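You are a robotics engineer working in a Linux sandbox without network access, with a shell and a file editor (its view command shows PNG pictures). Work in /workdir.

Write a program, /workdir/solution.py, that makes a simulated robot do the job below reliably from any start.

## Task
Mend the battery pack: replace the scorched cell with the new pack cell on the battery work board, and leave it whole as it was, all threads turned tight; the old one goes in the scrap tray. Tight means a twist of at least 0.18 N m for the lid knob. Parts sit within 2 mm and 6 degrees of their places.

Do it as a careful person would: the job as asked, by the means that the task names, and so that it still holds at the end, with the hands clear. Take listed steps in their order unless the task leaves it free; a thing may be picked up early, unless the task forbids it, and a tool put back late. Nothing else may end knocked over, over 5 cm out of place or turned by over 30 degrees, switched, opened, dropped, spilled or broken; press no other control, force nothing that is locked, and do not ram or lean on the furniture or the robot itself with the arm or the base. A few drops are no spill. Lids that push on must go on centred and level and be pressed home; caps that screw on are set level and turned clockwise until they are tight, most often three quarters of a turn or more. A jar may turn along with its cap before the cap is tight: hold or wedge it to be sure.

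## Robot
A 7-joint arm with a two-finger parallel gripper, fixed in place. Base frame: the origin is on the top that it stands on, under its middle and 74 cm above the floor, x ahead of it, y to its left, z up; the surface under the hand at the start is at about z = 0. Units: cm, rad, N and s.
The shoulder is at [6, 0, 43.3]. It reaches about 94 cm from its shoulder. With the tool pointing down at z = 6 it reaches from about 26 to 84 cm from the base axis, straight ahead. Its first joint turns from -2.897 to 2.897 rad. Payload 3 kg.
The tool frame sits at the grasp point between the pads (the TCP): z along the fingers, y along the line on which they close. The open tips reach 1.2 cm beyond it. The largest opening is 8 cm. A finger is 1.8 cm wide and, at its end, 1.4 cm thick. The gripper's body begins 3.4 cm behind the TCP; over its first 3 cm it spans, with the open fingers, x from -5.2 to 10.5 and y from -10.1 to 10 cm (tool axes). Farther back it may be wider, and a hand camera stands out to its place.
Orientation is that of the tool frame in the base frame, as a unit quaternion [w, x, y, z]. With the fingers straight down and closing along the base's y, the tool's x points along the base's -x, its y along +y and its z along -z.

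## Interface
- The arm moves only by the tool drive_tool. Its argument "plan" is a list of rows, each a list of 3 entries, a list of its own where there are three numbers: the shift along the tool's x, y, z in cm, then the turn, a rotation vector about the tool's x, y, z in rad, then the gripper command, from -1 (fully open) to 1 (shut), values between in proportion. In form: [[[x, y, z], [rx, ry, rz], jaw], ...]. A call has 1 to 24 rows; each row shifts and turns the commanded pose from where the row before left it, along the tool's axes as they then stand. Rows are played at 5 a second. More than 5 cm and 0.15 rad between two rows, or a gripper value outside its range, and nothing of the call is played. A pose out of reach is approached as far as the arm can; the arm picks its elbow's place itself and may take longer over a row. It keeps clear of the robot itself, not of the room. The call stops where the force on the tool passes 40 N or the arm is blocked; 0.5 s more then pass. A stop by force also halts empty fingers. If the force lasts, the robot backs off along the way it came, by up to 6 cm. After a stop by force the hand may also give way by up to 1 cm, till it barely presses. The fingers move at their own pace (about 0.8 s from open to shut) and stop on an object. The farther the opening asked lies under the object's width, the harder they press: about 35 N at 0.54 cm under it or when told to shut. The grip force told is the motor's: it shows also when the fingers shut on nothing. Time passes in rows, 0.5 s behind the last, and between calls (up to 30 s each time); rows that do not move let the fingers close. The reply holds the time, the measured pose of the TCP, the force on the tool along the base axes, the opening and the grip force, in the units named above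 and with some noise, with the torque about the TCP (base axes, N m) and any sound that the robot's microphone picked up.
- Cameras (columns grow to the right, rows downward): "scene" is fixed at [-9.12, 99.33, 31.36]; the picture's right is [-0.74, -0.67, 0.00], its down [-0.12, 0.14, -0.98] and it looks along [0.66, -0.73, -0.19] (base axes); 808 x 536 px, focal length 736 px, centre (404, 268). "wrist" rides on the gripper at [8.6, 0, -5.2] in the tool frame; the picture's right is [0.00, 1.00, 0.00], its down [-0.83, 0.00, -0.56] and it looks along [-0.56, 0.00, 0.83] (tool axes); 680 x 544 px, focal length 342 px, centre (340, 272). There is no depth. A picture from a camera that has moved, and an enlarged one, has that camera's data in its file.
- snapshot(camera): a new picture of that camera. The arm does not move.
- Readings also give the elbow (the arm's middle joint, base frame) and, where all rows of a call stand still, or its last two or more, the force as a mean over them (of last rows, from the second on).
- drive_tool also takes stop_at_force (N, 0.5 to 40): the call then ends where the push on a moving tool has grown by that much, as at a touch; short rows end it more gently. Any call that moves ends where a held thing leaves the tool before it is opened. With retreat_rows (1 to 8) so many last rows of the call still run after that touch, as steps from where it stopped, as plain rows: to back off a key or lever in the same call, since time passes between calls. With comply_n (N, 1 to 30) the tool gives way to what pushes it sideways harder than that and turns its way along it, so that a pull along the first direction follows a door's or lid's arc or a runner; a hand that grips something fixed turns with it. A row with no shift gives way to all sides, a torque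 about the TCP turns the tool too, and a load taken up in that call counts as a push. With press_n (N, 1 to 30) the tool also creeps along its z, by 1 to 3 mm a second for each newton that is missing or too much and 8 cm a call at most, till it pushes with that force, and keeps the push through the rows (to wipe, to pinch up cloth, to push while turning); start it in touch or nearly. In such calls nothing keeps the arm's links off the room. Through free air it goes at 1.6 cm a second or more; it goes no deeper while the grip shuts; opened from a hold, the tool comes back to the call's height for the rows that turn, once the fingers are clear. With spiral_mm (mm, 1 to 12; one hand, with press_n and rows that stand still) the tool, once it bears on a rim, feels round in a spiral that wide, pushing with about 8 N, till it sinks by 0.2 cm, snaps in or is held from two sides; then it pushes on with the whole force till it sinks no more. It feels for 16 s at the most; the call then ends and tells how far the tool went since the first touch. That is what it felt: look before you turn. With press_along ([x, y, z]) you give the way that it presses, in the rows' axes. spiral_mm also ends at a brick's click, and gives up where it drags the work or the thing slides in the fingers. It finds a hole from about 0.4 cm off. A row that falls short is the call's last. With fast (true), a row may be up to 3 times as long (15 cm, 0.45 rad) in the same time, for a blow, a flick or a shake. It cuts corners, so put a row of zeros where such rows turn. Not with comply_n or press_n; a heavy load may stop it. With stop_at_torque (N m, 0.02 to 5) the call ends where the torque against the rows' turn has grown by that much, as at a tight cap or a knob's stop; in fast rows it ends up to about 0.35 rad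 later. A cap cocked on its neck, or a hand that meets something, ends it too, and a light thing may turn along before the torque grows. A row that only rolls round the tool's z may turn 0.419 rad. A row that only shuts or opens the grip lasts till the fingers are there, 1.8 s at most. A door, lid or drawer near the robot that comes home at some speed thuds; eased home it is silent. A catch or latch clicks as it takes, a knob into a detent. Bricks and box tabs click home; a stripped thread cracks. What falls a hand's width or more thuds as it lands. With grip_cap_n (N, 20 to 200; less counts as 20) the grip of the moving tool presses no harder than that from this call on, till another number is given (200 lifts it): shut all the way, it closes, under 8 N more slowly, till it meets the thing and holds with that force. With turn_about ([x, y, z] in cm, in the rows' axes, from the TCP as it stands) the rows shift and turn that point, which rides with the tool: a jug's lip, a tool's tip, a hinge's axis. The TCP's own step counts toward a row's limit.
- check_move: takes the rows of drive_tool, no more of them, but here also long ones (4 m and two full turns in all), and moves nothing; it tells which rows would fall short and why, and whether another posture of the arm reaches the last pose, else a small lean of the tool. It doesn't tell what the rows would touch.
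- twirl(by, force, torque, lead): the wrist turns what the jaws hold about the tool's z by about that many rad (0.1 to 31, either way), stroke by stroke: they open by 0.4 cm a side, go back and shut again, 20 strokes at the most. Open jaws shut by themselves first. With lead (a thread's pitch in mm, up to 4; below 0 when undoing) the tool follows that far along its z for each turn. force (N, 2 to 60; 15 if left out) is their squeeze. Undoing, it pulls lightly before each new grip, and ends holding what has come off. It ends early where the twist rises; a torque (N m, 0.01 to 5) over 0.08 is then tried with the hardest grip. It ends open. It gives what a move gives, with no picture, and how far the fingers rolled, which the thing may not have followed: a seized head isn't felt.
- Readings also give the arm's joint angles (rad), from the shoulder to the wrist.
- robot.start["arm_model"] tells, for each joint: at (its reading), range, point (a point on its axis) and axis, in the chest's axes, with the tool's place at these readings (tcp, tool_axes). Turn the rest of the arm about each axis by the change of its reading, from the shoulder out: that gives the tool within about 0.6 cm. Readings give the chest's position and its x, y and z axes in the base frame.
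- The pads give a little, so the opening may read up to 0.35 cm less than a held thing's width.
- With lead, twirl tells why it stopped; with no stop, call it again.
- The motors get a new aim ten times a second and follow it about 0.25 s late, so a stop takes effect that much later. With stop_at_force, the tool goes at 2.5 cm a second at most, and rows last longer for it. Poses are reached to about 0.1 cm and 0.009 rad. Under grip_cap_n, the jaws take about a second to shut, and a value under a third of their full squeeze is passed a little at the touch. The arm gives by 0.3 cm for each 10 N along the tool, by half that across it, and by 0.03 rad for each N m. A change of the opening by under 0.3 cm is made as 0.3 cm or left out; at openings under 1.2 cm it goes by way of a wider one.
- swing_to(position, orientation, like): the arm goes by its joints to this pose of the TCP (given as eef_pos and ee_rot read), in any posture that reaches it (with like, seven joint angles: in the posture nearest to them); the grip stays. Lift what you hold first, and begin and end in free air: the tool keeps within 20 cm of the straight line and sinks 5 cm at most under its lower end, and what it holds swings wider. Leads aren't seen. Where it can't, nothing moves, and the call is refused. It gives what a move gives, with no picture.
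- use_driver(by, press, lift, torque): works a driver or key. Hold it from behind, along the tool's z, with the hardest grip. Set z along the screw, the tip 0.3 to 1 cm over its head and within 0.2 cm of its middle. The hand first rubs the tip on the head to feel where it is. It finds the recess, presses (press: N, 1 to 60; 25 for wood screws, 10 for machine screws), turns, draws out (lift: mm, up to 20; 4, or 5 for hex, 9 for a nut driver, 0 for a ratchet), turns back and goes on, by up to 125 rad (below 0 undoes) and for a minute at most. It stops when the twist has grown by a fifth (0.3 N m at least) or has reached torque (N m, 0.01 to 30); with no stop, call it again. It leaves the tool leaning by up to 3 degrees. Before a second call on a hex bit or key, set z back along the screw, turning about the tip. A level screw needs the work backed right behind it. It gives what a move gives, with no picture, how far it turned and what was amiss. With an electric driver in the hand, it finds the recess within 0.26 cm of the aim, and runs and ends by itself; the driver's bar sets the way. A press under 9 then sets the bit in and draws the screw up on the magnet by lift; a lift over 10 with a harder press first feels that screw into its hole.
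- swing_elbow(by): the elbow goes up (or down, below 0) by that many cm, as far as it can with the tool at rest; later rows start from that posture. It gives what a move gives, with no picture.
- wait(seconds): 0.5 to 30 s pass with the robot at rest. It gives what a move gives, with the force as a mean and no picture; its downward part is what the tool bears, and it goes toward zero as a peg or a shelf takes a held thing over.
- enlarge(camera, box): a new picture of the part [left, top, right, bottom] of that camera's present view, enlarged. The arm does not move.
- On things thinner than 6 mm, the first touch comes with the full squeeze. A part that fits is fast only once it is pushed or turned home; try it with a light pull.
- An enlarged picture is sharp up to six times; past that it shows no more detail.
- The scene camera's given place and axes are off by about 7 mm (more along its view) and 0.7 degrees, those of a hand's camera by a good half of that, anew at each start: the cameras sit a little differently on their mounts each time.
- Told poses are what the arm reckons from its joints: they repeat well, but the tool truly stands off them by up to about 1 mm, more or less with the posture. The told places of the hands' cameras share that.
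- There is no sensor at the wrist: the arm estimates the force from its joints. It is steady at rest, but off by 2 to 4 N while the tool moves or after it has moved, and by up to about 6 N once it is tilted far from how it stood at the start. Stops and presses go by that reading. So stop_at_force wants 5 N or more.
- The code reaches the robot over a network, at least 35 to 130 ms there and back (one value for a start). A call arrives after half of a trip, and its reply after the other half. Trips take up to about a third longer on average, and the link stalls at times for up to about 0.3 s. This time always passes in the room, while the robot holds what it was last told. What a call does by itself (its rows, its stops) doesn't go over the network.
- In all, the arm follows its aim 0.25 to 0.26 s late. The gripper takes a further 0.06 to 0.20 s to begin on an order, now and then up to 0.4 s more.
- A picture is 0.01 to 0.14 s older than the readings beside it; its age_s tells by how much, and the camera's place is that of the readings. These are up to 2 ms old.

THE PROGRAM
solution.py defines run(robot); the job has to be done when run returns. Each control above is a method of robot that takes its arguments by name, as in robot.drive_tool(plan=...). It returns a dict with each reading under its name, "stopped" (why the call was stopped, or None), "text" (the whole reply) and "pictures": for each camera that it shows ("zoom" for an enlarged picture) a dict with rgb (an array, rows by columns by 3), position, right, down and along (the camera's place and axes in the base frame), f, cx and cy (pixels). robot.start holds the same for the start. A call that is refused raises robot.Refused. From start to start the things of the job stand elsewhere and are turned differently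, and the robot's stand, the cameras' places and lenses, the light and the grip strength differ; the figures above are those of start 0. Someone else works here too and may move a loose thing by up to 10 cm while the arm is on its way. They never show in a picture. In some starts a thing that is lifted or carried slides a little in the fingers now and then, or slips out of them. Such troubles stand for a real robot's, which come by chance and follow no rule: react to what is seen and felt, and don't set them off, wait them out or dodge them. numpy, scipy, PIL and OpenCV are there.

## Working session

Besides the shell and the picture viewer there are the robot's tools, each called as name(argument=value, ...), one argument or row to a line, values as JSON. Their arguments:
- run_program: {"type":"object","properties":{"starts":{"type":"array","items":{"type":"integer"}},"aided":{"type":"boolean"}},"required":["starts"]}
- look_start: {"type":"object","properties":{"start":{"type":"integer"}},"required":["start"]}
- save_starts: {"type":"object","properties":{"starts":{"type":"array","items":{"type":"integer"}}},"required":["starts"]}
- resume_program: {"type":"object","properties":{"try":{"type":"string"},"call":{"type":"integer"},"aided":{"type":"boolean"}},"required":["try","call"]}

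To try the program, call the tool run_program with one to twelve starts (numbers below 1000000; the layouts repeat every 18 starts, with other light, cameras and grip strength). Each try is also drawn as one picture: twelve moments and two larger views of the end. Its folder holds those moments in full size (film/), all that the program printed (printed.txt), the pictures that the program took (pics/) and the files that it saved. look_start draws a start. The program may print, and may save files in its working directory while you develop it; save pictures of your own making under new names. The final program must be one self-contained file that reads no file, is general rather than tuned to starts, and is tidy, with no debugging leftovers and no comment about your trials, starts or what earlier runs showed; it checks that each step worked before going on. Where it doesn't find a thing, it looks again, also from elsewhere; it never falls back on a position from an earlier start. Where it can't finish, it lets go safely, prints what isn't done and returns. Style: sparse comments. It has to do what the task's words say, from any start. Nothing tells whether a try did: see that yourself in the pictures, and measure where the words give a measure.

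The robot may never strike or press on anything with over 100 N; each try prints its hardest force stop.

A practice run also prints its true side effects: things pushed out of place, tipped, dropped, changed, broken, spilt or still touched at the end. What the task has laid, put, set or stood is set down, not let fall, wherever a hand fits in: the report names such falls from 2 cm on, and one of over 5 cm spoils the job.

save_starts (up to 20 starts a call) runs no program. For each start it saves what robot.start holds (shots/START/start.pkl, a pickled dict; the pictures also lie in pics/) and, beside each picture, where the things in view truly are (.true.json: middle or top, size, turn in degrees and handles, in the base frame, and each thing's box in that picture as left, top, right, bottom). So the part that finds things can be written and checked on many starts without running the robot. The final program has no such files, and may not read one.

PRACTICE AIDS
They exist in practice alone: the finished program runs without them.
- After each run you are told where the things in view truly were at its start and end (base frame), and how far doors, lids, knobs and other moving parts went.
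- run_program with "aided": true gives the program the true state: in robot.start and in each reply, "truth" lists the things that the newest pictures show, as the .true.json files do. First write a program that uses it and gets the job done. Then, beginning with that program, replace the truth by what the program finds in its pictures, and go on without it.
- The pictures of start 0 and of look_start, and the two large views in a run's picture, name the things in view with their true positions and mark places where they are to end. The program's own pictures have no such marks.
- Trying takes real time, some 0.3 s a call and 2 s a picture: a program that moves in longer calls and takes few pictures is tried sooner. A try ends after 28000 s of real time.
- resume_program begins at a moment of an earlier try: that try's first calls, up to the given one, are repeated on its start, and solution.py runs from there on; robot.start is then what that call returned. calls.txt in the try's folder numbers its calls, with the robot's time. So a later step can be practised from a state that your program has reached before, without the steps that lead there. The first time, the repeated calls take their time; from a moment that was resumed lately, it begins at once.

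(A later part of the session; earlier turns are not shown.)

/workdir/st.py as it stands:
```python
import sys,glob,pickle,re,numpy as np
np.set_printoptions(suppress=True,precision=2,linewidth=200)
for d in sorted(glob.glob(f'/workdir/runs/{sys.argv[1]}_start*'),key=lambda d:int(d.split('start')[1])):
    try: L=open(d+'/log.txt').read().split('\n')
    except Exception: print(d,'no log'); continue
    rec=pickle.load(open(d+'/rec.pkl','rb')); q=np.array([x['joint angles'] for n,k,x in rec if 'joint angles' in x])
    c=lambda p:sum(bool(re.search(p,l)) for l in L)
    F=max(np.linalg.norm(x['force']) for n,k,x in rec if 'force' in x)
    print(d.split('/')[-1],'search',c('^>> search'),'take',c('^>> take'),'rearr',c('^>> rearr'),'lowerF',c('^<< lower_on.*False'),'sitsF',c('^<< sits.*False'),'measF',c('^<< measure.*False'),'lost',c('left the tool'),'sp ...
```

run_program(
  starts=[126,128,129,131,132,133,134,136,139,141,142,143],
  aided=true,
)

```text
start 126: the program ran to its end; ended at 799 s after 574 calls; force stops 0; side effects: none; picture: runs/030_start126/film.png
truly, at the start (base frame, cm): pack cell middle [47.3, 38.8, 5.4], turned -180.0 degrees; pack cell middle [45.1, 38.8, 5.4], turned -180.0 degrees; pack cell middle [43.0, 38.8, 5.4], turned -180.0 degrees; pack cell middle [66.1, 41.4, 4.7], turned 138.0 degrees; pack cell middle [38.7, 38.8, 5.4], turned -180.0 degrees; pack lid middle [43.0, 38.8, 9.6], turned -180.0 degrees; lid knob middle [49.8, 38.8, 11.4], turned -180.0 degrees; lid knob middle [36.2, 38.8, 11.4], turned -180.0 degrees; scorched cell middle [40.8, 38.8, 5.4], turned -180.0 degrees; scrap top [22.5, 38.0, 1.8], turned -180.0 degrees; scrap tray middle [22.5, 38.0, 2.5], turned -180.0 degrees; cell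 case middle [43.0, 38.8, 6.4], turned -180.0 degrees
truly, at the end (base frame, cm): pack cell middle [47.2, 38.8, 5.5], turned -180.0 degrees; pack cell middle [45.1, 38.8, 5.5], turned -180.0 degrees; pack cell middle [42.9, 38.8, 5.4], turned -180.0 degrees; pack cell middle [40.8, 38.8, 5.4], turned 151.0 degrees; pack cell middle [38.7, 38.9, 5.4], turned 179.0 degrees; pack lid middle [43.0, 38.8, 9.6], turned 179.0 degrees; lid knob middle [49.7, 38.8, 11.4], turned 37.0 degrees; lid knob middle [36.1, 38.9, 11.4], turned 95.0 degrees; scorched cell middle [22.6, 37.7, 5.1], turned 136.0 degrees; scrap top [22.5, 38.0, 1.8], turned -180.0 degrees; cell case middle [42.9, 38.8, 6.4], turned 180.0 degrees; battery work board middle [43.0, 33.8, 1.6], turned -180.0 degrees; scrap tray middle [22.5, 38.0, 2.5], turned -180.0 degrees; battery pack leaflet middle [46.7, 11.2, 13.3], turned 176.0 degrees

start 128: the program ran to its end; ended at 859 s after 577 calls; force stops 0; side effects: none; picture: runs/030_start128/film.png
truly, at the start (base frame, cm): pack cell middle [64.7, 9.9, 5.4], turned 45.0 degrees; pack cell middle [66.2, 11.4, 5.4], turned 45.0 degrees; pack cell middle [67.7, 12.9, 5.4], turned 45.0 degrees; pack cell middle [64.8, -1.8, 3.3], turned -103.0 degrees; pack cell middle [70.8, 15.9, 5.4], turned 45.0 degrees; pack lid middle [67.7, 12.9, 9.6], turned 45.0 degrees; lid knob middle [62.9, 8.1, 11.4], turned 45.0 degrees; lid knob middle [72.5, 17.7, 11.4], turned 45.0 degrees; scorched cell middle [69.3, 14.4, 5.4], turned 45.0 degrees; scrap top [79.9, 22.8, 1.8], turned -44.0 degrees; battery pack leaflet middle [48.3, 31.6, 13.3], turned 46.0 degrees; cell case middle [67.7, 12.9, 6.4], turned 45.0 degrees; battery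 work board middle [64.2, 16.4, 1.6], turned 45.0 degrees
truly, at the end (base frame, cm): pack cell middle [64.7, 9.9, 5.5], turned 45.0 degrees; pack cell middle [66.2, 11.4, 5.5], turned 45.0 degrees; pack cell middle [67.8, 12.9, 5.4], turned 46.0 degrees; pack cell middle [69.3, 14.4, 5.4], turned -129.0 degrees; pack cell middle [70.8, 15.9, 5.4], turned 45.0 degrees; pack lid middle [67.7, 12.9, 9.6], turned 44.0 degrees; lid knob middle [62.9, 8.1, 11.5], turned 134.0 degrees; lid knob middle [72.6, 17.7, 11.4], turned 153.0 degrees; scorched cell middle [80.0, 22.8, 5.1], turned 92.0 degrees; scrap top [79.9, 22.8, 1.8], turned -44.0 degrees; cell case middle [67.7, 12.9, 6.4], turned 45.0 degrees; scrap tray middle [79.9, 22.8, 2.5], turned -44.0 degrees; battery work board middle [64.2, 16.4, 1.6], turned 45.0 degrees; battery pack leaflet middle [48.3, 31.6, 13.3], turned 46.0 degrees

start 129: the program ran to its end; ended at 812 s after 564 calls; force stops 0; side effects: none; picture: runs/030_start129/film.png
truly, at the start (base frame, cm): pack cell middle [57.7, -23.8, 5.4], turned 0.0 degrees; pack cell middle [59.8, -23.8, 5.4], turned 0.0 degrees; pack cell middle [62.0, -23.8, 5.4], turned 0.0 degrees; pack cell middle [73.9, -24.7, 4.7], turned 129.0 degrees; pack cell middle [66.3, -23.8, 5.4], turned 0.0 degrees; pack lid middle [62.0, -23.8, 9.6], turned 0.0 degrees; lid knob middle [55.2, -23.8, 11.4], turned 0.0 degrees; lid knob middle [68.8, -23.8, 11.4], turned 0.0 degrees; scorched cell middle [64.1, -23.8, 5.4], turned 0.0 degrees; scrap top [82.5, -23.0, 1.8], turned 0.0 degrees; battery pack leaflet middle [61.8, 3.1, 13.3], turned 1.0 degrees; battery work board middle [62.0, -18.8, 1.6], turned 0.0 degrees; cell case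 middle [62.0, -23.8, 6.4], turned 0.0 degrees
truly, at the end (base frame, cm): pack cell middle [57.7, -23.8, 5.5], turned 0.0 degrees; pack cell middle [59.9, -23.8, 5.5], turned 0.0 degrees; pack cell middle [62.0, -23.8, 5.4], turned 0.0 degrees; pack cell middle [64.2, -23.8, 5.4], turned 120.0 degrees; pack cell middle [66.3, -23.8, 5.4], turned 0.0 degrees; pack lid middle [62.0, -23.7, 9.6], turned -1.0 degrees; lid knob middle [55.2, -23.7, 11.5], turned 104.0 degrees; lid knob middle [68.8, -23.9, 11.4], turned 68.0 degrees; scorched cell middle [78.6, -23.0, 5.1], turned 46.0 degrees; scrap top [82.5, -23.0, 1.8], turned 0.0 degrees; cell case middle [62.0, -23.8, 6.4], turned 0.0 degrees; battery work board middle [62.0, -18.8, 1.6], turned 0.0 degrees; scrap tray middle [82.5, -23.0, 2.5], turned 0.0 degrees; battery pack leaflet middle [61.8, 3.1, 13.3], turned 1.0 degrees

start 131: the program ran to its end; ended at 812 s after 595 calls; force stops 0; side effects: none; picture: runs/030_start131/film.png
truly, at the start (base frame, cm): pack cell middle [61.2, 6.3, 5.4], turned 45.0 degrees; pack cell middle [62.7, 7.8, 5.4], turned 45.0 degrees; pack cell middle [64.2, 9.4, 5.4], turned 45.0 degrees; pack cell middle [62.1, -2.5, 3.3], turned 52.0 degrees; pack cell middle [67.2, 12.4, 5.4], turned 45.0 degrees; pack lid middle [64.2, 9.4, 9.6], turned 45.0 degrees; lid knob middle [59.4, 4.5, 11.4], turned 45.0 degrees; lid knob middle [69.0, 14.2, 11.4], turned 45.0 degrees; scorched cell middle [65.7, 10.9, 5.4], turned 45.0 degrees; scrap top [78.1, 24.4, 1.8], turned 45.0 degrees; battery pack leaflet middle [43.7, 27.1, 13.3], turned 45.0 degrees
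truly, at the end (base frame, cm): pack cell middle [61.2, 6.4, 5.5], turned 44.0 degrees; pack cell middle [62.7, 7.9, 5.5], turned 44.0 degrees; pack cell middle [64.3, 9.4, 5.4], turned 46.0 degrees; pack cell middle [65.8, 10.9, 5.4], turned -7.0 degrees; pack cell middle [67.3, 12.4, 5.4], turned 44.0 degrees; pack lid middle [64.2, 9.4, 9.6], turned 44.0 degrees; lid knob middle [59.4, 4.6, 11.4], turned 128.0 degrees; lid knob middle [69.1, 14.1, 11.4], turned 151.0 degrees; scorched cell middle [78.3, 24.4, 5.1], turned 45.0 degrees; scrap top [78.1, 24.4, 1.8], turned 45.0 degrees; cell case middle [64.2, 9.4, 6.4], turned 45.0 degrees; battery work board middle [60.7, 12.9, 1.6], turned 45.0 degrees; scrap tray middle [78.1, 24.4, 2.5], turned 45.0 degrees; battery pack leaflet middle [43.7, 27.1, 13.3], turned 45.0 degrees

start 132: the program ran to its end; ended at 864 s after 562 calls; force stops 0; side effects: none; picture: runs/030_start132/film.png
truly, at the start (base frame, cm): pack cell middle [50.5, 16.9, 5.4], turned 45.0 degrees; pack cell middle [52.1, 18.4, 5.4], turned 45.0 degrees; pack cell middle [53.6, 20.0, 5.4], turned 45.0 degrees; pack cell middle [54.5, 30.4, 4.7], turned -109.0 degrees; pack cell middle [56.6, 23.0, 5.4], turned 45.0 degrees; pack lid middle [53.6, 20.0, 9.6], turned 45.0 degrees; lid knob middle [48.8, 15.1, 11.4], turned 45.0 degrees; lid knob middle [58.4, 24.8, 11.4], turned 45.0 degrees; scorched cell middle [55.1, 21.5, 5.4], turned 45.0 degrees; scrap top [67.5, 35.0, 1.8], turned 45.0 degrees; battery pack leaflet middle [34.0, 40.1, 13.3], turned 40.0 degrees; cell case middle [53.6, 20.0, 6.4], turned 45.0 degrees; battery work board middle [50.1, 23.5, 1.6], turned 45.0 degrees; scrap tray middle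 [67.5, 35.0, 2.5], turned 45.0 degrees
truly, at the end (base frame, cm): pack cell middle [50.5, 16.9, 5.5], turned 45.0 degrees; pack cell middle [52.1, 18.4, 5.5], turned 45.0 degrees; pack cell middle [53.6, 19.9, 5.4], turned 45.0 degrees; pack cell middle [55.1, 21.5, 5.4], turned -157.0 degrees; pack cell middle [56.6, 22.9, 5.4], turned 45.0 degrees; pack lid middle [53.5, 20.0, 9.6], turned 44.0 degrees; lid knob middle [48.7, 15.2, 11.4], turned -164.0 degrees; lid knob middle [58.4, 24.7, 11.4], turned 160.0 degrees; scorched cell middle [67.3, 35.1, 5.1], turned 46.0 degrees; scrap top [67.5, 35.0, 1.8], turned 45.0 degrees; cell case middle [53.6, 19.9, 6.4], turned 45.0 degrees; battery work board middle [50.1, 23.5, 1.6], turned 45.0 degrees; scrap tray middle [67.5, 35.0, 2.5], turned 45.0 degrees; battery pack leaflet middle [34.0, 40.1, 13.3], turned 40.0 degrees

start 133: the program ran to its end; ended at 847 s after 582 calls; force stops 0; side effects: none; picture: runs/030_start133/film.png
truly, at the start (base frame, cm): pack cell middle [50.5, 16.9, 5.4], turned 45.0 degrees; pack cell middle [52.1, 18.4, 5.4], turned 45.0 degrees; pack cell middle [53.6, 20.0, 5.4], turned 45.0 degrees; pack cell middle [56.8, 9.4, 3.3], turned -125.0 degrees; pack cell middle [56.6, 23.0, 5.4], turned 45.0 degrees; pack lid middle [53.6, 20.0, 9.6], turned 45.0 degrees; lid knob middle [48.8, 15.1, 11.4], turned 45.0 degrees; lid knob middle [58.4, 24.8, 11.4], turned 45.0 degrees; scorched cell middle [55.1, 21.5, 5.4], turned 45.0 degrees; scrap top [67.5, 35.0, 1.8], turned 45.0 degrees; cell case middle [53.6, 20.0, 6.4], turned 45.0 degrees; battery work board middle [50.1, 23.5, 1.6], turned 45.0 degrees
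truly, at the end (base frame, cm): pack cell middle [50.5, 17.0, 5.5], turned 46.0 degrees; pack cell middle [52.1, 18.5, 5.5], turned 50.0 degrees; pack cell middle [53.6, 20.0, 5.4], turned 46.0 degrees; pack cell middle [55.1, 21.5, 5.4], turned 177.0 degrees; pack cell middle [56.7, 23.0, 5.4], turned 44.0 degrees; pack lid middle [53.6, 20.0, 9.6], turned 44.0 degrees; lid knob middle [48.7, 15.2, 11.4], turned 140.0 degrees; lid knob middle [58.4, 24.7, 11.4], turned 142.0 degrees; scorched cell middle [67.4, 35.1, 5.1], turned 52.0 degrees; scrap top [67.5, 35.0, 1.8], turned 45.0 degrees; cell case middle [53.6, 20.0, 6.4], turned 45.0 degrees; battery work board middle [50.1, 23.5, 1.6], turned 45.0 degrees; scrap tray middle [67.5, 35.0, 2.5], turned 45.0 degrees; battery pack leaflet middle [33.2, 39.7, 13.3], turned 50.0 degrees

start 134: the program ran to its end; ended at 792 s after 557 calls; force stops 0; side effects: none; picture: runs/030_start134/film.png
truly, at the start (base frame, cm): pack cell middle [68.2, 13.4, 5.4], turned 45.0 degrees; pack cell middle [69.7, 14.9, 5.4], turned 45.0 degrees; pack cell middle [71.3, 16.4, 5.4], turned 45.0 degrees; pack cell middle [62.6, 5.3, 4.7], turned -130.0 degrees; pack cell middle [74.3, 19.5, 5.4], turned 45.0 degrees; pack lid middle [71.3, 16.4, 9.6], turned 45.0 degrees; lid knob middle [66.5, 11.6, 11.4], turned 45.0 degrees; lid knob middle [76.1, 21.2, 11.4], turned 45.0 degrees; scorched cell middle [72.8, 17.9, 5.4], turned 45.0 degrees; scrap top [85.2, 31.5, 1.8], turned 45.0 degrees; battery pack leaflet middle [51.0, 36.7, 13.3], turned 50.0 degrees; cell case middle [71.3, 16.4, 6.4], turned 45.0 degrees; battery work board middle [67.7, 20.0, 1.6], turned 45.0 degrees
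truly, at the end (base frame, cm): pack cell middle [68.2, 13.4, 5.5], turned 45.0 degrees; pack cell middle [69.8, 14.9, 5.5], turned 45.0 degrees; pack cell middle [71.3, 16.4, 5.4], turned 45.0 degrees; pack cell middle [72.8, 17.9, 5.4], turned -138.0 degrees; pack cell middle [74.4, 19.4, 5.4], turned 45.0 degrees; pack lid middle [71.3, 16.5, 9.6], turned 44.0 degrees; lid knob middle [66.4, 11.7, 11.4], turned -173.0 degrees; lid knob middle [76.1, 21.2, 11.4], turned 150.0 degrees; scorched cell middle [80.8, 30.7, 5.1], turned 61.0 degrees; scrap top [85.2, 31.5, 1.8], turned 45.0 degrees; cell case middle [71.3, 16.5, 6.4], turned 45.0 degrees; battery work board middle [67.7, 20.0, 1.6], turned 45.0 degrees; scrap tray middle [85.2, 31.5, 2.5], turned 45.0 degrees; battery pack leaflet middle [51.0, 36.7, 13.3], turned 50.0 degrees

start 136: the program ran to its end; ended at 890 s after 628 calls; force stops 0; side effects: none; picture: runs/030_start136/film.png
truly, at the start (base frame, cm): pack cell middle [61.2, 13.4, 5.4], turned 45.0 degrees; pack cell middle [62.7, 14.9, 5.4], turned 45.0 degrees; pack cell middle [64.2, 16.4, 5.4], turned 45.0 degrees; pack cell middle [57.0, 0.3, 3.3], turned 19.0 degrees; pack cell middle [67.2, 19.5, 5.4], turned 45.0 degrees; pack lid middle [64.2, 16.4, 9.6], turned 45.0 degrees; lid knob middle [59.4, 11.6, 11.4], turned 45.0 degrees; lid knob middle [69.0, 21.2, 11.4], turned 45.0 degrees; scorched cell middle [65.7, 17.9, 5.4], turned 45.0 degrees; scrap top [74.1, 29.9, 1.8], turned 116.0 degrees; grey work t-shirt middle [20.9, -32.6, 4.4], its own corners (two of the hem, then the upper outer ends) [[28.1, -38.6, 0.3], [18.9, -33.2, 0.2], [35.7, -29.2, 1.2], [21.6, -41.7, 0.1]], the middle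 of its top edge [15.4, -22.5, 0.5], 12% lying open
truly, at the end (base frame, cm): pack cell middle [61.1, 13.4, 5.5], turned 45.0 degrees; pack cell middle [62.6, 14.9, 5.5], turned 45.0 degrees; pack cell middle [64.1, 16.4, 5.4], turned 45.0 degrees; pack cell middle [65.7, 17.9, 5.4], turned 33.0 degrees; pack cell middle [67.2, 19.4, 5.4], turned 44.0 degrees; pack lid middle [64.1, 16.5, 9.6], turned 44.0 degrees; lid knob middle [59.3, 11.6, 11.4], turned -172.0 degrees; lid knob middle [69.0, 21.2, 11.4], turned 111.0 degrees; scorched cell middle [74.0, 29.8, 5.1], turned 27.0 degrees; scrap top [74.1, 29.9, 1.8], turned 116.0 degrees; cell case middle [64.2, 16.4, 6.4], turned 45.0 degrees; scrap tray middle [74.1, 29.9, 2.5], turned 116.0 degrees; battery work board middle [60.7, 20.0, 1.6], turned 45.0 degrees; battery pack leaflet middle [44.8, 37.1, 13.3], turned 39.0 degrees

start 139: the program ran to its end; ended at 818 s after 569 calls; force stops 0; side effects: none; picture: runs/030_start139/film.png
truly, at the start (base frame, cm): pack cell middle [57.6, 16.9, 5.4], turned 45.0 degrees; pack cell middle [59.1, 18.4, 5.4], turned 45.0 degrees; pack cell middle [60.7, 19.9, 5.4], turned 45.0 degrees; pack cell middle [40.9, 4.9, 4.7], turned -21.0 degrees; pack cell middle [63.7, 23.0, 5.4], turned 45.0 degrees; pack lid middle [60.7, 19.9, 9.6], turned 45.0 degrees; lid knob middle [55.9, 15.1, 11.4], turned 45.0 degrees; lid knob middle [65.5, 24.7, 11.4], turned 45.0 degrees; scorched cell middle [62.2, 21.5, 5.4], turned 45.0 degrees; scrap top [74.6, 35.0, 1.8], turned 45.0 degrees; cell case middle [60.7, 19.9, 6.4], turned 45.0 degrees
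truly, at the end (base frame, cm): pack cell middle [57.5, 16.9, 5.5], turned 47.0 degrees; pack cell middle [59.1, 18.4, 5.5], turned 46.0 degrees; pack cell middle [60.6, 19.9, 5.4], turned 46.0 degrees; pack cell middle [62.1, 21.4, 5.4], turned -16.0 degrees; pack cell middle [63.7, 22.9, 5.4], turned 46.0 degrees; pack lid middle [60.6, 19.9, 9.6], turned 44.0 degrees; lid knob middle [55.8, 15.1, 11.5], turned -169.0 degrees; lid knob middle [65.5, 24.7, 11.4], turned 122.0 degrees; scorched cell middle [71.9, 32.1, 5.1], turned 91.0 degrees; scrap top [74.6, 35.0, 1.8], turned 45.0 degrees; cell case middle [60.6, 19.9, 6.4], turned 44.0 degrees; battery work board middle [57.1, 23.5, 1.6], turned 45.0 degrees; scrap tray middle [74.6, 35.0, 2.5], turned 45.0 degrees; battery pack leaflet middle [41.2, 39.8, 13.3], turned 45.0 degrees

start 141: the program ran to its end; ended at 980 s after 653 calls; force stops 0; side effects: none; picture: runs/030_start141/film.png
truly, at the start (base frame, cm): pack cell middle [37.7, -33.8, 5.4], turned 0.0 degrees; pack cell middle [39.8, -33.8, 5.4], turned 0.0 degrees; pack cell middle [42.0, -33.8, 5.4], turned 0.0 degrees; pack cell middle [17.5, -42.5, 0.9], turned 3.0 degrees; pack cell middle [46.3, -33.8, 5.4], turned 0.0 degrees; pack lid middle [42.0, -33.8, 9.6], turned 0.0 degrees; lid knob middle [35.2, -33.8, 11.4], turned 0.0 degrees; lid knob middle [48.8, -33.8, 11.4], turned 0.0 degrees; scorched cell middle [44.1, -33.8, 5.4], turned 0.0 degrees; scrap top [58.4, -32.4, 1.8], turned 100.0 degrees; cell case middle [42.0, -33.8, 6.4], turned 0.0 degrees; battery work board middle [42.0, -28.8, 1.6], turned 0.0 degrees; scrap tray middle [58.4, -32.4, 2.5], turned 100.0 degrees; battery pack leaflet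 middle [42.0, -8.0, 13.3], turned 0.0 degrees
truly, at the end (base frame, cm): pack cell middle [37.7, -33.8, 5.5], turned 0.0 degrees; pack cell middle [39.8, -33.8, 5.5], turned 0.0 degrees; pack cell middle [42.0, -33.8, 5.4], turned 0.0 degrees; pack cell middle [44.1, -33.8, 5.4], turned 32.0 degrees; pack cell middle [46.2, -33.9, 5.4], turned 0.0 degrees; pack lid middle [41.9, -33.7, 9.6], turned -1.0 degrees; lid knob middle [35.2, -33.7, 11.4], turned 128.0 degrees; lid knob middle [48.8, -33.9, 11.4], turned 103.0 degrees; scorched cell middle [58.3, -32.5, 5.1], turned 56.0 degrees; scrap top [58.4, -32.4, 1.8], turned 100.0 degrees; cell case middle [42.0, -33.8, 6.4], turned -1.0 degrees; scrap tray middle [58.4, -32.4, 2.5], turned 100.0 degrees; battery work board middle [42.0, -28.8, 1.6], turned 0.0 degrees; battery pack leaflet middle [42.0, -8.0, 13.3], turned 0.0 degrees

start 142: the program ran to its end; ended at 882 s after 580 calls; force stops 0; side effects: none; picture: runs/030_start142/film.png
truly, at the start (base frame, cm): pack cell middle [57.6, 2.8, 5.4], turned 45.0 degrees; pack cell middle [59.1, 4.3, 5.4], turned 45.0 degrees; pack cell middle [60.7, 5.8, 5.4], turned 45.0 degrees; pack cell middle [50.9, -15.8, 0.9], turned -117.0 degrees; pack cell middle [63.7, 8.9, 5.4], turned 45.0 degrees; pack lid middle [60.7, 5.8, 9.6], turned 45.0 degrees; lid knob middle [55.9, 1.0, 11.4], turned 45.0 degrees; lid knob middle [65.5, 10.6, 11.4], turned 45.0 degrees; scorched cell middle [62.2, 7.3, 5.4], turned 45.0 degrees; scrap top [74.6, 20.9, 1.8], turned 45.0 degrees; battery pack leaflet middle [39.6, 24.5, 13.3], turned 51.0 degrees; battery work board middle [57.1, 9.4, 1.6], turned 45.0 degrees; cell case middle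 [60.7, 5.8, 6.4], turned 45.0 degrees; scrap tray middle [74.6, 20.9, 2.5], turned 45.0 degrees
truly, at the end (base frame, cm): pack cell middle [57.6, 2.8, 5.5], turned 44.0 degrees; pack cell middle [59.1, 4.3, 5.5], turned 45.0 degrees; pack cell middle [60.7, 5.8, 5.4], turned 45.0 degrees; pack cell middle [62.2, 7.3, 5.4], turned 125.0 degrees; pack cell middle [63.7, 8.8, 5.4], turned 45.0 degrees; pack lid middle [60.6, 5.8, 9.6], turned 44.0 degrees; lid knob middle [55.8, 1.1, 11.4], turned 176.0 degrees; lid knob middle [65.5, 10.6, 11.4], turned 142.0 degrees; scorched cell middle [74.4, 20.9, 5.1], turned 46.0 degrees; scrap top [74.6, 20.9, 1.8], turned 45.0 degrees; cell case middle [60.7, 5.8, 6.4], turned 45.0 degrees; battery work board middle [57.1, 9.4, 1.6], turned 45.0 degrees; scrap tray middle [74.6, 20.9, 2.5], turned 45.0 degrees; battery pack leaflet middle [39.6, 24.5, 13.3], turned 51.0 degrees

start 143: the program ran to its end; ended at 799 s after 575 calls; force stops 0; side effects: none; picture: runs/030_start143/film.png
truly, at the start (base frame, cm): pack cell middle [61.2, 6.3, 5.4], turned 45.0 degrees; pack cell middle [62.7, 7.8, 5.4], turned 45.0 degrees; pack cell middle [64.2, 9.4, 5.4], turned 45.0 degrees; pack cell middle [53.4, -4.9, 4.7], turned 30.0 degrees; pack cell middle [67.2, 12.4, 5.4], turned 45.0 degrees; pack lid middle [64.2, 9.4, 9.6], turned 45.0 degrees; lid knob middle [59.4, 4.5, 11.4], turned 45.0 degrees; lid knob middle [69.0, 14.2, 11.4], turned 45.0 degrees; scorched cell middle [65.7, 10.9, 5.4], turned 45.0 degrees; scrap top [78.1, 24.4, 1.8], turned 45.0 degrees; cell case middle [64.2, 9.4, 6.4], turned 45.0 degrees; battery work board middle [60.7, 12.9, 1.6], turned 45.0 degrees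; battery pack leaflet middle [43.9, 28.2, 13.3], turned 50.0 degrees
truly, at the end (base frame, cm): pack cell middle [61.1, 6.4, 5.5], turned 44.0 degrees; pack cell middle [62.7, 7.9, 5.5], turned 44.0 degrees; pack cell middle [64.2, 9.4, 5.4], turned 45.0 degrees; pack cell middle [65.7, 10.9, 5.4], turned 41.0 degrees; pack cell middle [67.2, 12.3, 5.4], turned 45.0 degrees; pack lid middle [64.1, 9.4, 9.6], turned 45.0 degrees; lid knob middle [59.3, 4.6, 11.4], turned -179.0 degrees; lid knob middle [69.0, 14.1, 11.4], turned -147.0 degrees; scorched cell middle [78.1, 24.5, 5.1], turned 46.0 degrees; scrap top [78.1, 24.4, 1.8], turned 45.0 degrees; cell case middle [64.2, 9.3, 6.4], turned 45.0 degrees; battery work board middle [60.7, 12.9, 1.6], turned 45.0 degrees; scrap tray middle [78.1, 24.4, 2.5], turned 45.0 degrees; battery pack leaflet middle [43.9, 28.2, 13.3], turned 50.0 degrees
```

```bash
cd /workdir && python3 st.py 030 2>&1 | cut -c1-260; grep -lE "crack|thud" runs/030_*/log.txt; for f in runs/030_*/log.txt; do echo $f $(grep -c "left the tool" $f) $(grep -cE "^<< (take|lower_on|insert|mount|sits|tighten|screw_on|unscrew|set_down) .*False" $f) $(grep -c "^<< search" $f); done
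```

```text
030_start126 search 2 take 8 rearr 0 lowerF 0 sitsF 0 measF 0 lost 0 spiral 0 tight 3 elbow 14 F 5 q5-7 [-0.89  0.05 -3.45] [1.04 1.03 1.7 ] ['END 574 calls 1806 s real']
030_start128 search 2 take 8 rearr 0 lowerF 0 sitsF 0 measF 0 lost 0 spiral 0 tight 3 elbow 15 F 8 q5-7 [-0.79  0.07 -3.48] [0.97 1.1  1.72] ['END 577 calls 1880 s real']
030_start129 search 2 take 8 rearr 0 lowerF 0 sitsF 0 measF 0 lost 0 spiral 0 tight 3 elbow 11 F 5 q5-7 [-0.89  0.16 -3.49] [0.99 1.09 1.75] ['END 564 calls 1841 s real']
030_start131 search 2 take 8 rearr 0 lowerF 0 sitsF 0 measF 0 lost 0 spiral 0 tight 3 elbow 13 F 5 q5-7 [-1.01  0.11 -3.5 ] [0.99 1.07 1.86] ['END 595 calls 1780 s real']
030_start132 search 3 take 9 rearr 0 lowerF 0 sitsF 0 measF 1 lost 0 spiral 0 tight 3 elbow 15 F 9 q5-7 [-1.02 -0.02 -3.49] [1.1  0.96 1.85] ['END 562 calls 1862 s real']
030_start133 search 2 take 8 rearr 0 lowerF 1 sitsF 0 measF 0 lost 0 spiral 1 tight 3 elbow 13 F 16 q5-7 [-1.04 -0.01 -3.48] [1.05 0.96 1.87] ['END 582 calls 2078 s real']
030_start134 search 2 take 8 rearr 0 lowerF 0 sitsF 0 measF 0 lost 0 spiral 0 tight 3 elbow 19 F 5 q5-7 [-0.94  0.25 -3.51] [1.   1.17 1.91] ['END 557 calls 1859 s real']
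030_start136 search 2 take 8 rearr 0 lowerF 0 sitsF 0 measF 0 lost 0 spiral 0 tight 3 elbow 19 F 5 q5-7 [-1.04  0.2  -3.49] [1.02 1.11 1.88] ['END 628 calls 1941 s real']
030_start139 search 2 take 8 rearr 0 lowerF 0 sitsF 0 measF 0 lost 0 spiral 0 tight 3 elbow 12 F 10 q5-7 [-1.06 -0.1  -3.48] [1.02 1.04 1.82] ['END 569 calls 2008 s real']
030_start141 search 4 take 11 rearr 1 lowerF 0 sitsF 0 measF 2 lost 0 spiral 0 tight 3 elbow 23 F 6 q5-7 [-0.98 -0.05 -3.5 ] [1.12 1.44 1.74] ['END 653 calls 2129 s real']
030_start142 search 2 take 9 rearr 1 lowerF 0 sitsF 0 measF 0 lost 0 spiral 0 tight 3 elbow 16 F 8 q5-7 [-1.03  0.   -3.48] [1.04 1.51 1.76] ['END 580 calls 1942 s real']
030_start143 search 2 take 8 rearr 0 lowerF 0 sitsF 0 measF 0 lost 0 spiral 0 tight 3 elbow 20 F 7 q5-7 [-0.89  0.19 -3.52] [1.03 1.03 1.77] ['END 575 calls 1753 s real']
runs/030_start126/log.txt 0 0 2
runs/030_start128/log.txt 0 0 2
runs/030_start129/log.txt 0 0 2
runs/030_start131/log.txt 0 0 2
runs/030_start132/log.txt 0 2 3
runs/030_start133/log.txt 0 1 2
runs/030_start134/log.txt 0 0 2
runs/030_start136/log.txt 0 0 2
runs/030_start139/log.txt 0 0 2
runs/030_start141/log.txt 0 5 4
runs/030_start142/log.txt 0 1 2
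runs/030_start143/log.txt 0 0 2
```

```bash
cd /workdir && for s in 132 133 141 142; do echo == $s; grep -nE -B1 "^<< (take|lower_on|insert|mount|sits|tighten|screw_on|unscrew|set_down|measure) .*False|^<< search|^<< rearr" runs/030_start$s/log.txt | grep -v "^--" | cut -c1-220; done
```

```text
== 132
28->> search scrap tray
29:<< search scrap tray  [20.59  0.78  1.4  -0.15  0.  ] cpu 0.8
41-<< find_plus_end new cell  [  7.96   6.73   1.4  -56.48   0.  ] cpu 0.1
42:<< search new cell  [  7.96   6.73   1.4  -56.48   0.  ] cpu 3.0
407-   fit measure [0.]
408:<< measure contact board False [-18.88 -15.02   0.   -44.55   0.  ] cpu 0.0
425-<< look_closely    cpu 9.5
426:<< search contact board  [-26.41 -17.21   0.   -41.27   0.  ] cpu 9.5
427-TRUTH [('pack cell', array([-4.3, -0.1,  5.5]), 0), ('pack cell', array([-2.2, -0.1,  5.5]), 0), ('pack cell', array([-0. , -0.1,  5.5]), 0), ('pack cell', array([ 2.1, -0.1,  5.5]), 0), ('pack cell', array([ 4.3, -0
428:<< take contact board False [-26.41 -17.21   0.   -41.27   0.  ] cpu 9.6
429-<< pick contact board  [-26.41 -17.21   0.   -41.27   0.  ] cpu 9.6
430:<< mount contact board False [-26.41 -17.21   0.   -41.27   0.  ] cpu 9.8
== 133
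27->> search scrap tray
28:<< search scrap tray  [20.62  0.78  1.4  -0.08  0.  ] cpu 0.8
40-<< find_plus_end new cell  [ -5.18  -9.7    0.   -44.88   0.  ] cpu 0.1
41:<< search new cell  [ -5.18  -9.7    0.   -44.88   0.  ] cpu 4.9
614-#370 521.2 drive 4 {'stop_at_force': 9} [-6.75  0.01 12.76] w2.71 e [ 0.07 -0.08  0.26] [ 3. -0.  9.] F [-1.6, 1.6, 6.8] 0.02 g 2.62 39.0 q7 -3.105 
615:<< lower_on first lid knob False [ -6.81  -0.18  12.52 152.45   0.19] cpu 0.0
== 141
48-<< look_closely    cpu 0.6
49:<< search scrap tray  [16.41  1.41  1.4  99.9   0.  ] cpu 1.5
69-<< find_plus_end new cell  [-24.66  -5.42   0.91 -86.4   90.  ] cpu 0.2
70:<< search new cell  [-24.66  -5.42   0.91 -86.4   90.  ] cpu 3.5
403-<< park new cell  [-22.04  -8.04   0.    90.11   0.  ] cpu 0.7
404:<< rearrange new cell True [-22.04  -8.04   0.    90.11   0.  ] cpu 1.9
405-<< pick new cell  [-22.04  -8.04   0.    90.11   0.  ] cpu 1.9
406:<< mount new cell False [-22.04  -8.04   0.    90.11   0.  ] cpu 2.1
422-   fit measure [0.32]
423:<< measure new cell False [-22.04  -8.04   0.   -29.89   0.  ] cpu 0.0
451-<< find_plus_end new cell  [-22.04  -7.91   0.    -2.32   0.  ] cpu 0.1
452:<< search new cell  [-22.04  -7.91   0.    -2.32   0.  ] cpu 1.6
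453-TRUTH [('pack cell', array([-4.1, -0.1,  5.5]), 0), ('pack cell', array([-2. , -0.1,  5.5]), 0), ('pack cell', array([ 0.2, -0.1,  5.5]), 0), ('pack cell', array([-21.9,  -8. ,   3.3]), 0), ('pack cell', array([ 4.5,
454:<< take new cell False [-22.04  -7.91   0.    -2.32   0.  ] cpu 1.7
455-<< pick new cell  [-22.04  -7.91   0.    -2.32   0.  ] cpu 1.7
456:<< mount new cell False [-22.04  -7.91   0.    -2.32   0.  ] cpu 1.9
761-   fit measure [0.]
762:<< measure second lid knob False [  6.94 -10.9    0.    44.71   0.  ] cpu 0.1
779-<< look_closely    cpu 8.6
780:<< search second lid knob  [ 10.33 -19.94   0.   177.85   0.  ] cpu 8.6
781-TRUTH [('pack cell', array([-4.2, -0.2,  5.5]), 0), ('pack cell', array([-2. , -0.2,  5.5]), 0), ('pack cell', array([ 0.1, -0.2,  5.5]), 0), ('pack cell', array([ 2.3, -0.1,  5.5]), 0), ('pack cell', array([ 4.4, -0
782:<< take second lid knob False [ 10.33 -19.94   0.   177.85   0.  ] cpu 8.8
783-<< pick second lid knob  [ 10.33 -19.94   0.   177.85   0.  ] cpu 8.8
784:<< screw_on second lid knob False [ 10.33 -19.94   0.   177.85   0.  ] cpu 9.0
== 142
27->> search scrap tray
28:<< search scrap tray  [20.58  0.76  1.4   0.04  0.  ] cpu 0.7
48-<< find_plus_end new cell  [-23.09  -5.36   0.91 -71.78  90.  ] cpu 0.2
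49:<< search new cell  [-23.09  -5.36   0.91 -71.78  90.  ] cpu 3.8
414-<< park new cell  [-24.06  -2.34   1.4   90.52   0.  ] cpu 1.4
415:<< rearrange new cell True [-24.06  -2.34   1.4   90.52   0.  ] cpu 2.6
416-<< pick new cell  [-24.06  -2.34   1.4   90.52   0.  ] cpu 2.6
417:<< mount new cell False [-24.06  -2.34   1.4   90.52   0.  ] cpu 2.7
```

View /workdir/runs/030_start141/film.png

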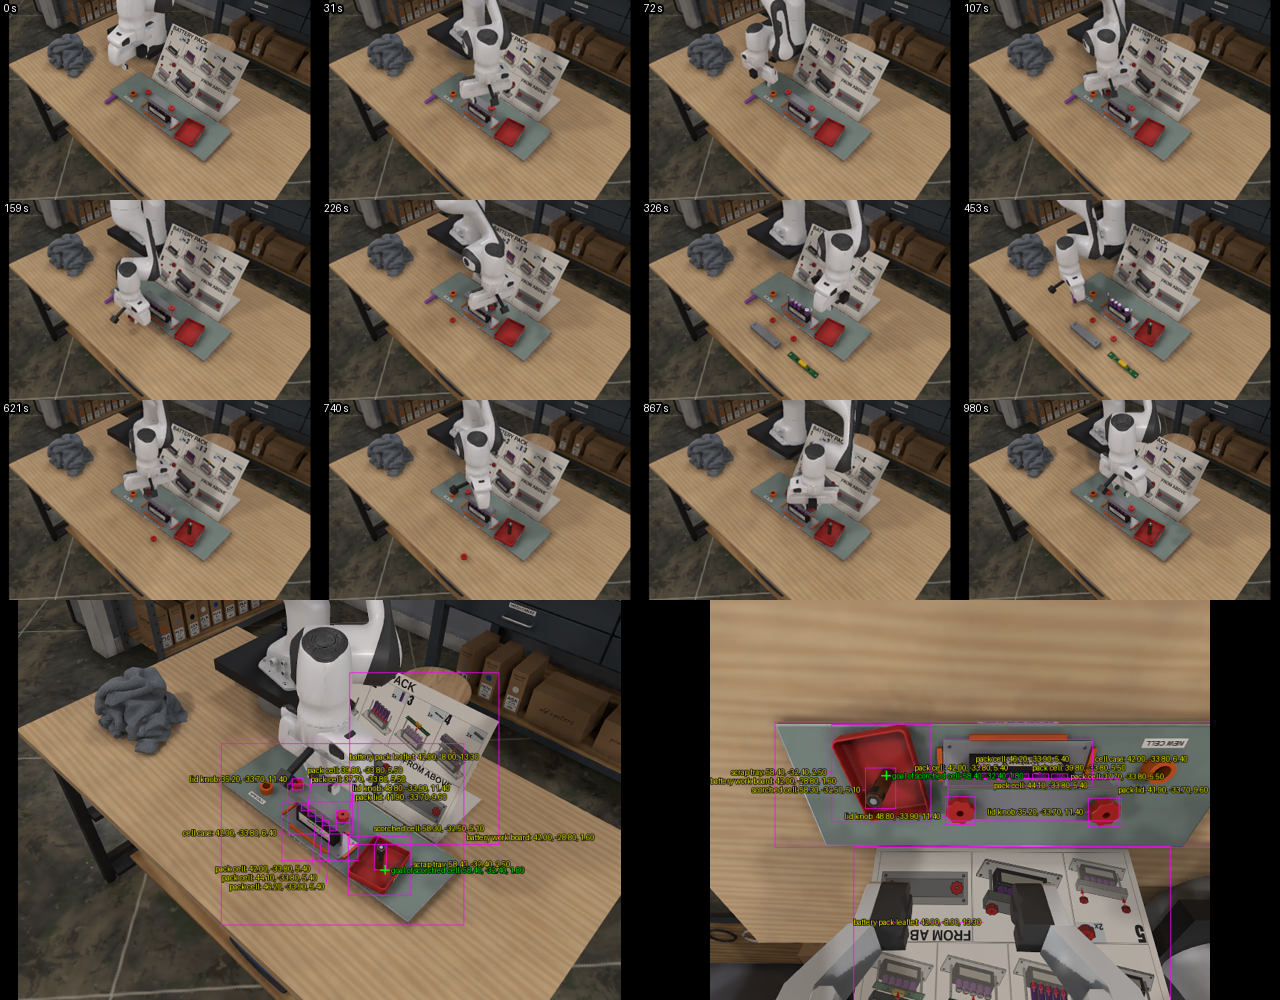

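```bash
cd /workdir && cp -r src old/src_030 && cat src/a_geom.py
```

```text
"""Mends the battery pack: opens it, swaps the scorched cell for the new one and closes it tight."""
from collections import Counter, namedtuple
from contextlib import suppress
from itertools import product
from operator import itemgetter

import cv2
import numpy as np
from scipy import ndimage
from scipy.spatial.distance import cdist
from scipy.spatial.transform import Rotation

TURN = 2 * np.pi
inv = np.linalg.inv
norm = np.linalg.norm
first = itemgetter(0)


# Geometry: poses are 4 x 4 matrices, lengths are in cm.

def frame(p=(0, 0, 0), R=np.eye(3)):
    T = np.eye(4)
    T[:3, :3], T[:3, 3] = R, p
    return T


def twist(v):
    return frame(v[:3], cv2.Rodrigues(np.array(v[3:], float))[0])


def untwist(T):
    return np.r_[T[:3, 3], Rotation.from_matrix(T[:3, :3]).as_rotvec()]


def flat(x=0., y=0., z=0., yaw=0.):
    return twist([x, y, z, 0, 0, yaw])


def pitch(angle):
    return twist([0, 0, 0, 0, angle, 0])


def apply(T, P):
    return np.asarray(P, float) @ T[:3, :3].T + T[:3, 3]


def wrap(angle, period=TURN):
    return (angle + period / 2) % period - period / 2


def heading(T):
    return np.arctan2(-T[0, 1], T[1, 1])


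def tilt(T):
    return np.arccos(np.clip(T[2, 2], -1, 1))


def unit(v):
    return v / np.maximum(norm(v, axis=-1, keepdims=True), 1e-9)


def ramp(x, low, high):
    return np.clip((x - low) / (high - low), 0, 1)


def lift(xy, z):
    return np.c_[xy, np.broadcast_to(z, len(xy))]


def circle(radius, count=24, centre=(0, 0)):
    a = np.arange(count) * TURN / count
    return np.c_[radius * np.cos(a), radius * np.sin(a)] + centre


def rectangle(length, width, centre=(0, 0)):
    return np.array([[-1, -1], [1, -1], [1, 1], [-1, 1]]) * [length / 2, width / 2] + centre


# Colours, with the white balance set so that the lid is neutral.

def chroma(rgb):
    log = np.log(np.maximum(rgb, 0) + 6)
    return log[..., 0] - log[..., 1], log[..., 2] - log[..., 1]


def near(u, v, centre, radius):
    return ramp(np.hypot(u - centre[0], v - centre[1]), 1.25 * radius, .75 * radius)


BOARD_RGB = np.array([117., 131., 120.])
COLOURS = {
    'red': lambda u, v: ramp(u, .42, .7) * ramp(v, -.5, -.3) * ramp(v, .45, .3),
    'orange': lambda u, v: ramp(u, .5, .65) * ramp(v, -.5, -.75),
    'yellow': lambda u, v: ramp(u, .6, .5) * ramp(u, -.2, 0) * ramp(v, -.7, -1.),
    'purple': lambda u, v: ramp(u, .1, .3) * ramp(v, .25, .5),
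    'green': lambda u, v: ramp(u + v, -.4, -.7) * ramp(u, .05, -.1) * ramp(v, .1, -.1),
    'brown': lambda u, v: ramp(u, .28, .4) * ramp(u, .85, .7) * ramp(v, -.05, -.15) * ramp(v, -.75, -.6),
    'grey': lambda u, v: near(u, v, (.02, 0), .085),
    'board': lambda u, v: near(u, v, (-.11, -.085), .075),
    'wood': lambda u, v: near(u, v, (.21, -.33), .16),
    'cool': lambda u, v: ramp(u - v, .33, .2) * near(u, v, (-.1, -.1), .3),
}


def share(rgb, colour):
    return COLOURS[colour](*chroma(rgb))


# Shapes

class Prism:
    """A counter-clockwise outline drawn out from z0 to z1."""

    def __init__(self, outline, z0, z1, colour=None, hollow=False, step=.3):
        self.outline, self.z0, self.z1, self.colour, self.hollow = outline, z0, z1, colour, hollow
        self.low, self.high = np.r_[outline.min(0), z0], np.r_[outline.max(0), z1]
        run = np.roll(outline, -1, 0) - outline
        self.along = unit(run)
        self.out = self.along[:, ::-1] * [1, -1]
        counts = np.ceil(norm(run, axis=1) / step).astype(int)
        self.side = np.repeat(np.arange(len(run)), counts)
        part = np.concatenate([(np.arange(n) + .5) / n for n in counts])
        self.rim = outline[self.side] + part[:, None] * run[self.side]
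        count = int(np.ceil((z1 - z0) / step))
        self.levels = z0 + (np.arange(count) + .5) / count * (z1 - z0)

    def contour(self, eye):
        """Rows of point, tangent and outward direction along the silhouette."""
        facing = ((eye[:2] - self.outline) * self.out).sum(1) > 0
        rows = []
        for z, up in ((self.z1, 1), (self.z0, -1)):
            on = facing[self.side] != (up * (eye[2] - z) > 0)
            side = self.side[on]
            rows.append(np.c_[lift(self.rim[on], z), lift(self.along[side], 0), lift(self.out[side], up)])
        for i in np.flatnonzero(facing != np.roll(facing, 1)):
            out = self.out[i] + self.out[i - 1]
            rows.append([[*self.outline[i], z, 0, 0, 1, *out, 0] for z in self.levels])
        return np.vstack(rows)

    def skin(self):
        step = .4 if max(self.high - self.low) < 20 else 1.
        x, y = np.meshgrid(*(np.arange(a + step / 2, b, step) for a, b in zip(self.low[:2], self.high[:2])))
        face = np.c_[x.ravel(), y.ravel()]
        face = face[(((face[:, None] - self.outline) * self.out).sum(2) < 0).all(1) & (not self.hollow)]
        rim = self.rim[::1 + len(self.outline) // 16]
        return np.vstack([lift(np.vstack([face, rim]), z) for z in (self.z0, self.z1)]
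                         + [lift(rim[::2], z) for z in self.levels[1::2]])

    def contains(self, P, margin):
        within = (((P[:, None, :2] - self.outline) * self.out).sum(2) < -margin).all(1)
        return within & (P[:, 2] > self.z0 + margin) & (P[:, 2] < self.z1 - margin) & (not self.hollow)

    def hides(self, eye, P, margin=.12):
        ray = P - eye
        ray = ray - .3 * unit(ray) + 1e-9
        grow = np.array([margin, margin, 0])
        a, b = (self.low - grow - eye) / ray, (self.high + grow - eye) / ray
        enter, leave = np.minimum(a, b).max(1), np.maximum(a, b).min(1)
        return (enter < leave) & (enter < 1) & (leave > 0) & (not self.hollow)


class Mark:
    """The edge of a patch or hole in a face that looks up (1) or down (-1), darker or lighter than what is round it."""

    def __init__(self, outline, z, colour, facing=1):
        edge = Prism(outline, z, z + .1)
        self.z, self.colour, self.facing = z, colour, facing
        self.rows = np.c_[lift(edge.rim, z), lift(edge.along[edge.side], 0), lift(edge.out[edge.side], 0)]

    def contour(self, eye):
        return self.rows[self.facing * (eye[2] - self.z) > .2 * norm(eye - self.rows[:, :3], axis=1)]


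class Shape:
    """Prisms with their marks. A turn about z by 1 / order of the circle leaves the thing as it was.

    holds: heights of the TCP for the usual grasp, from above and across width.
    pinches: further places to grip, as a frame whose y is the closing line, with the width there.
    turns: quarter turns from upright when x, y, z or -z points up; None where it cannot be set down so.
    sides: the ways it can lie other than upright and upside down.
    """

    def __init__(self, prisms, marks=(), screws=(), order=1, width=0., holds=(), pinches=(), turns=(1, 1, 0, 2), sides=()):
        self.prisms, self.marks, self.screws = prisms, marks, np.reshape(screws, (-1, 3))
        self.sides, self.ups = sides, np.array([[0, 0, 1], [0, 0, -1], *(T[2, :3] for T in sides)])
        self.order, self.width, self.holds, self.pinches, self.turns = order, width, holds, pinches, turns
        self.colours = {p.colour for p in prisms} - {None}
        self.corners = np.vstack([lift(p.outline, z) for p in prisms for z in (p.z0, p.z1)])
        self.middle = (self.corners.min(0) + self.corners.max(0)) / 2
        self.radius = norm(self.corners - self.middle, axis=1).max()
        self.boxes = np.array([[p.low, p.high] for p in prisms])
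        self.skin = np.vstack([p.skin() for p in prisms])

    def variants(self, T, most=8):
        count = min(self.order, most)
        return [T @ flat(yaw=TURN * i / count) for i in range(count)]

    def spin(self, T):
        """The turn about a round thing's axis that brings its x uppermost."""
        return flat(yaw=np.arctan2(T[2, 1], T[2, 0]) * (self.order > 1 and abs(T[2, 2]) < .999))

    def posed(self, p, attitude):
        """The pose that has the middle at p."""
        return flat(*p) @ frame(R=attitude[:3, :3]) @ flat(*-self.middle)

    def standing(self, T, z):
        """T raised or lowered to rest on the level z."""
        return flat(z=z - apply(T, self.corners)[:, 2].min()) @ T

    def turns_from_upright(self, T):
        axis = np.abs(T[2, :3]).argmax()
        return self.turns[axis + (axis == 2 and T[2, 2] < 0)]


def star(tip, valley, lobes=8, count=32):
    a = np.arange(count) * TURN / count
    return circle(1., count) * (tip - (tip - valley) * np.abs(np.sin(a * lobes / 2)))[:, None]


# Each shape has its origin under its middle. The case's is on the table, with x towards the tray's end.
BOARD_TOP, TRAY_FLOOR, STUD_TOP, SLOT_RIM, THREAD = 1.4, .4, 11.3, 6.1, .1
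STUDS, SLOTS = (-6.8, 6.8), 2.15 * np.arange(-2, 3)
CELL_SEAT, CONTACT_SEAT, LID_SEAT, KNOB_SEAT = 2.2, 8.7, 8.5, 10.7
KNOB_LOOSE = KNOB_SEAT + 4 * THREAD
CELL_LENGTH, CELL_RADIUS, KNOB_HEIGHT, LID_HEIGHT = 6.5, .9, 1.5, 2.2

ON_SIDE, ON_EDGE, ON_RIM = twist([0, 0, 0, np.pi / 2, 0, 0]), twist([0, 0, 0, 1.98, 0, 0]), pitch(-np.pi / 2)

KNOB = Shape([Prism(star(1.39, 1.19), .565, 1.47, 'red'), Prism(circle(.62, 16), 0, .565, 'red')],
             [Mark(circle(.31), KNOB_HEIGHT, 'dark'), Mark(circle(.34), 0, 'dark', -1)],
             order=8, width=2.65, holds=[1.6], sides=[ON_RIM],
             pinches=[*((flat(z=z), 2.65) for z in (.85, .68, 1.3)), (flat(z=.75) @ ON_SIDE, 1.5)])
LID = Shape([Prism(rectangle(16.16, 3.59), 0, 2.17, 'grey')],
            [*(Mark(circle(.355, 24, (x, 0)), LID_HEIGHT, 'any') for x in STUDS),
             Mark(rectangle(15.6, 3), 0, 'dark', -1)],
            width=3.6, holds=[1.6, 2.8], turns=(1, 2, 0, 2), sides=[ON_SIDE, inv(ON_SIDE), ON_RIM, inv(ON_RIM)],
            pinches=[(flat(x, 0, 1.1) @ roll, width) for x in (0, -3.5, 3.5, -7, 7)
                     for roll, width in ((np.eye(4), 3.6), (ON_SIDE, 2.2))])
CONTACT = Shape([Prism(rectangle(15.14, 2.57), .2, .41, 'green'), Prism(rectangle(3.42, 1.56), .45, 1.44, 'yellow'),
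                 Prism(rectangle(9.5, .9), 0, .2)],
                [*(Mark(circle(.37, 24, (x, 0)), .41, 'any') for x in STUDS),
                 *(Mark(circle(.45, 24, (x, 0)), 0, 'any', -1) for x in SLOTS)],
                width=1.52, holds=[1.9], turns=(None, None, 0, 2), sides=[ON_EDGE, inv(ON_EDGE)],
                pinches=[(flat(z=1), 1.52), (flat(z=1, yaw=np.pi / 2), 3.4),
                         *((flat(x, 0, .45), 2.55) for x in (0, -3.5, 3.5, -6.5, 6.5))])
CELL, OLD_CELL = (
    Shape([Prism(circle(.91, 32), .1, 6.38, colour), Prism(circle(.7, 8), 0, CELL_LENGTH)], [mark],
          order=24, width=1.76, holds=[6.05, 6.7], turns=turns, sides=[ON_RIM],
          pinches=[*((flat(z=z), 1.76) for z in (3.25, 4.8, 5.8, 1.7, .7)), (flat(z=3.25) @ ON_SIDE, 6.5)])
    for colour, mark, turns in (('purple', Mark(circle(.68), 6.45, 'light'), (1, 1, 0, 2)),
                                ('brown', Mark(circle(.36), CELL_LENGTH, 'light'), (0, 0, 0, 0))))
CASE = Shape([Prism(rectangle(17.92, 6.3), 1.73, 1.88, 'grey'), Prism(rectangle(11.54, 2.98), 1.93, 6.02, 'dark'),
              *(Prism(circle(.3, 8, (x, 0)), 1.9, STUD_TOP) for x in STUDS)],
             screws=[[x, y, 2.01] for x in (-8.2, 8.2) for y in (-2.4, 2.4)])
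TRAY = Shape([Prism(rectangle(12, 9), 0, 2.2, 'red', hollow=True), Prism(rectangle(11.4, 8.4), 0, 2.2, hollow=True),
              Prism(rectangle(11.4, 8.4), 0, TRAY_FLOOR)])
BENCH = Shape([Prism(rectangle(58, 20, (0, 5)), 0, BOARD_TOP), Prism(circle(1.7, 12, (-17, 0)), BOARD_TOP, 3.2),
               *(Prism(rectangle(10, .6, (0, y)), BOARD_TOP, 2.2) for y in (-3.7, 3.7)),
               *(Prism(rectangle(.6, 5, (x, 0)), BOARD_TOP, 2.2) for x in (-9.5, 9.5))])
LEAFLET = np.array([[x, min(15.3 + .3 * rise, 24) + 2 * max(rise - 28, 0), min(rise, 28)]
                    for x in np.arange(-32, 32.1, 2) for rise in np.arange(0, 38, 1.5)])


class Body:
    def __init__(self, shape, T=None, name=''):
        self.shape, self.T, self.name, self.confirmed = shape, T, name, False

    @property
    def middle(self):
        return apply(self.T, self.shape.middle)

    @property
    def skin(self):
        return apply(self.T, self.shape.skin)

    def turned_over(self):
        return self.shape.posed(self.middle, self.T @ ON_SIDE @ ON_SIDE)
```

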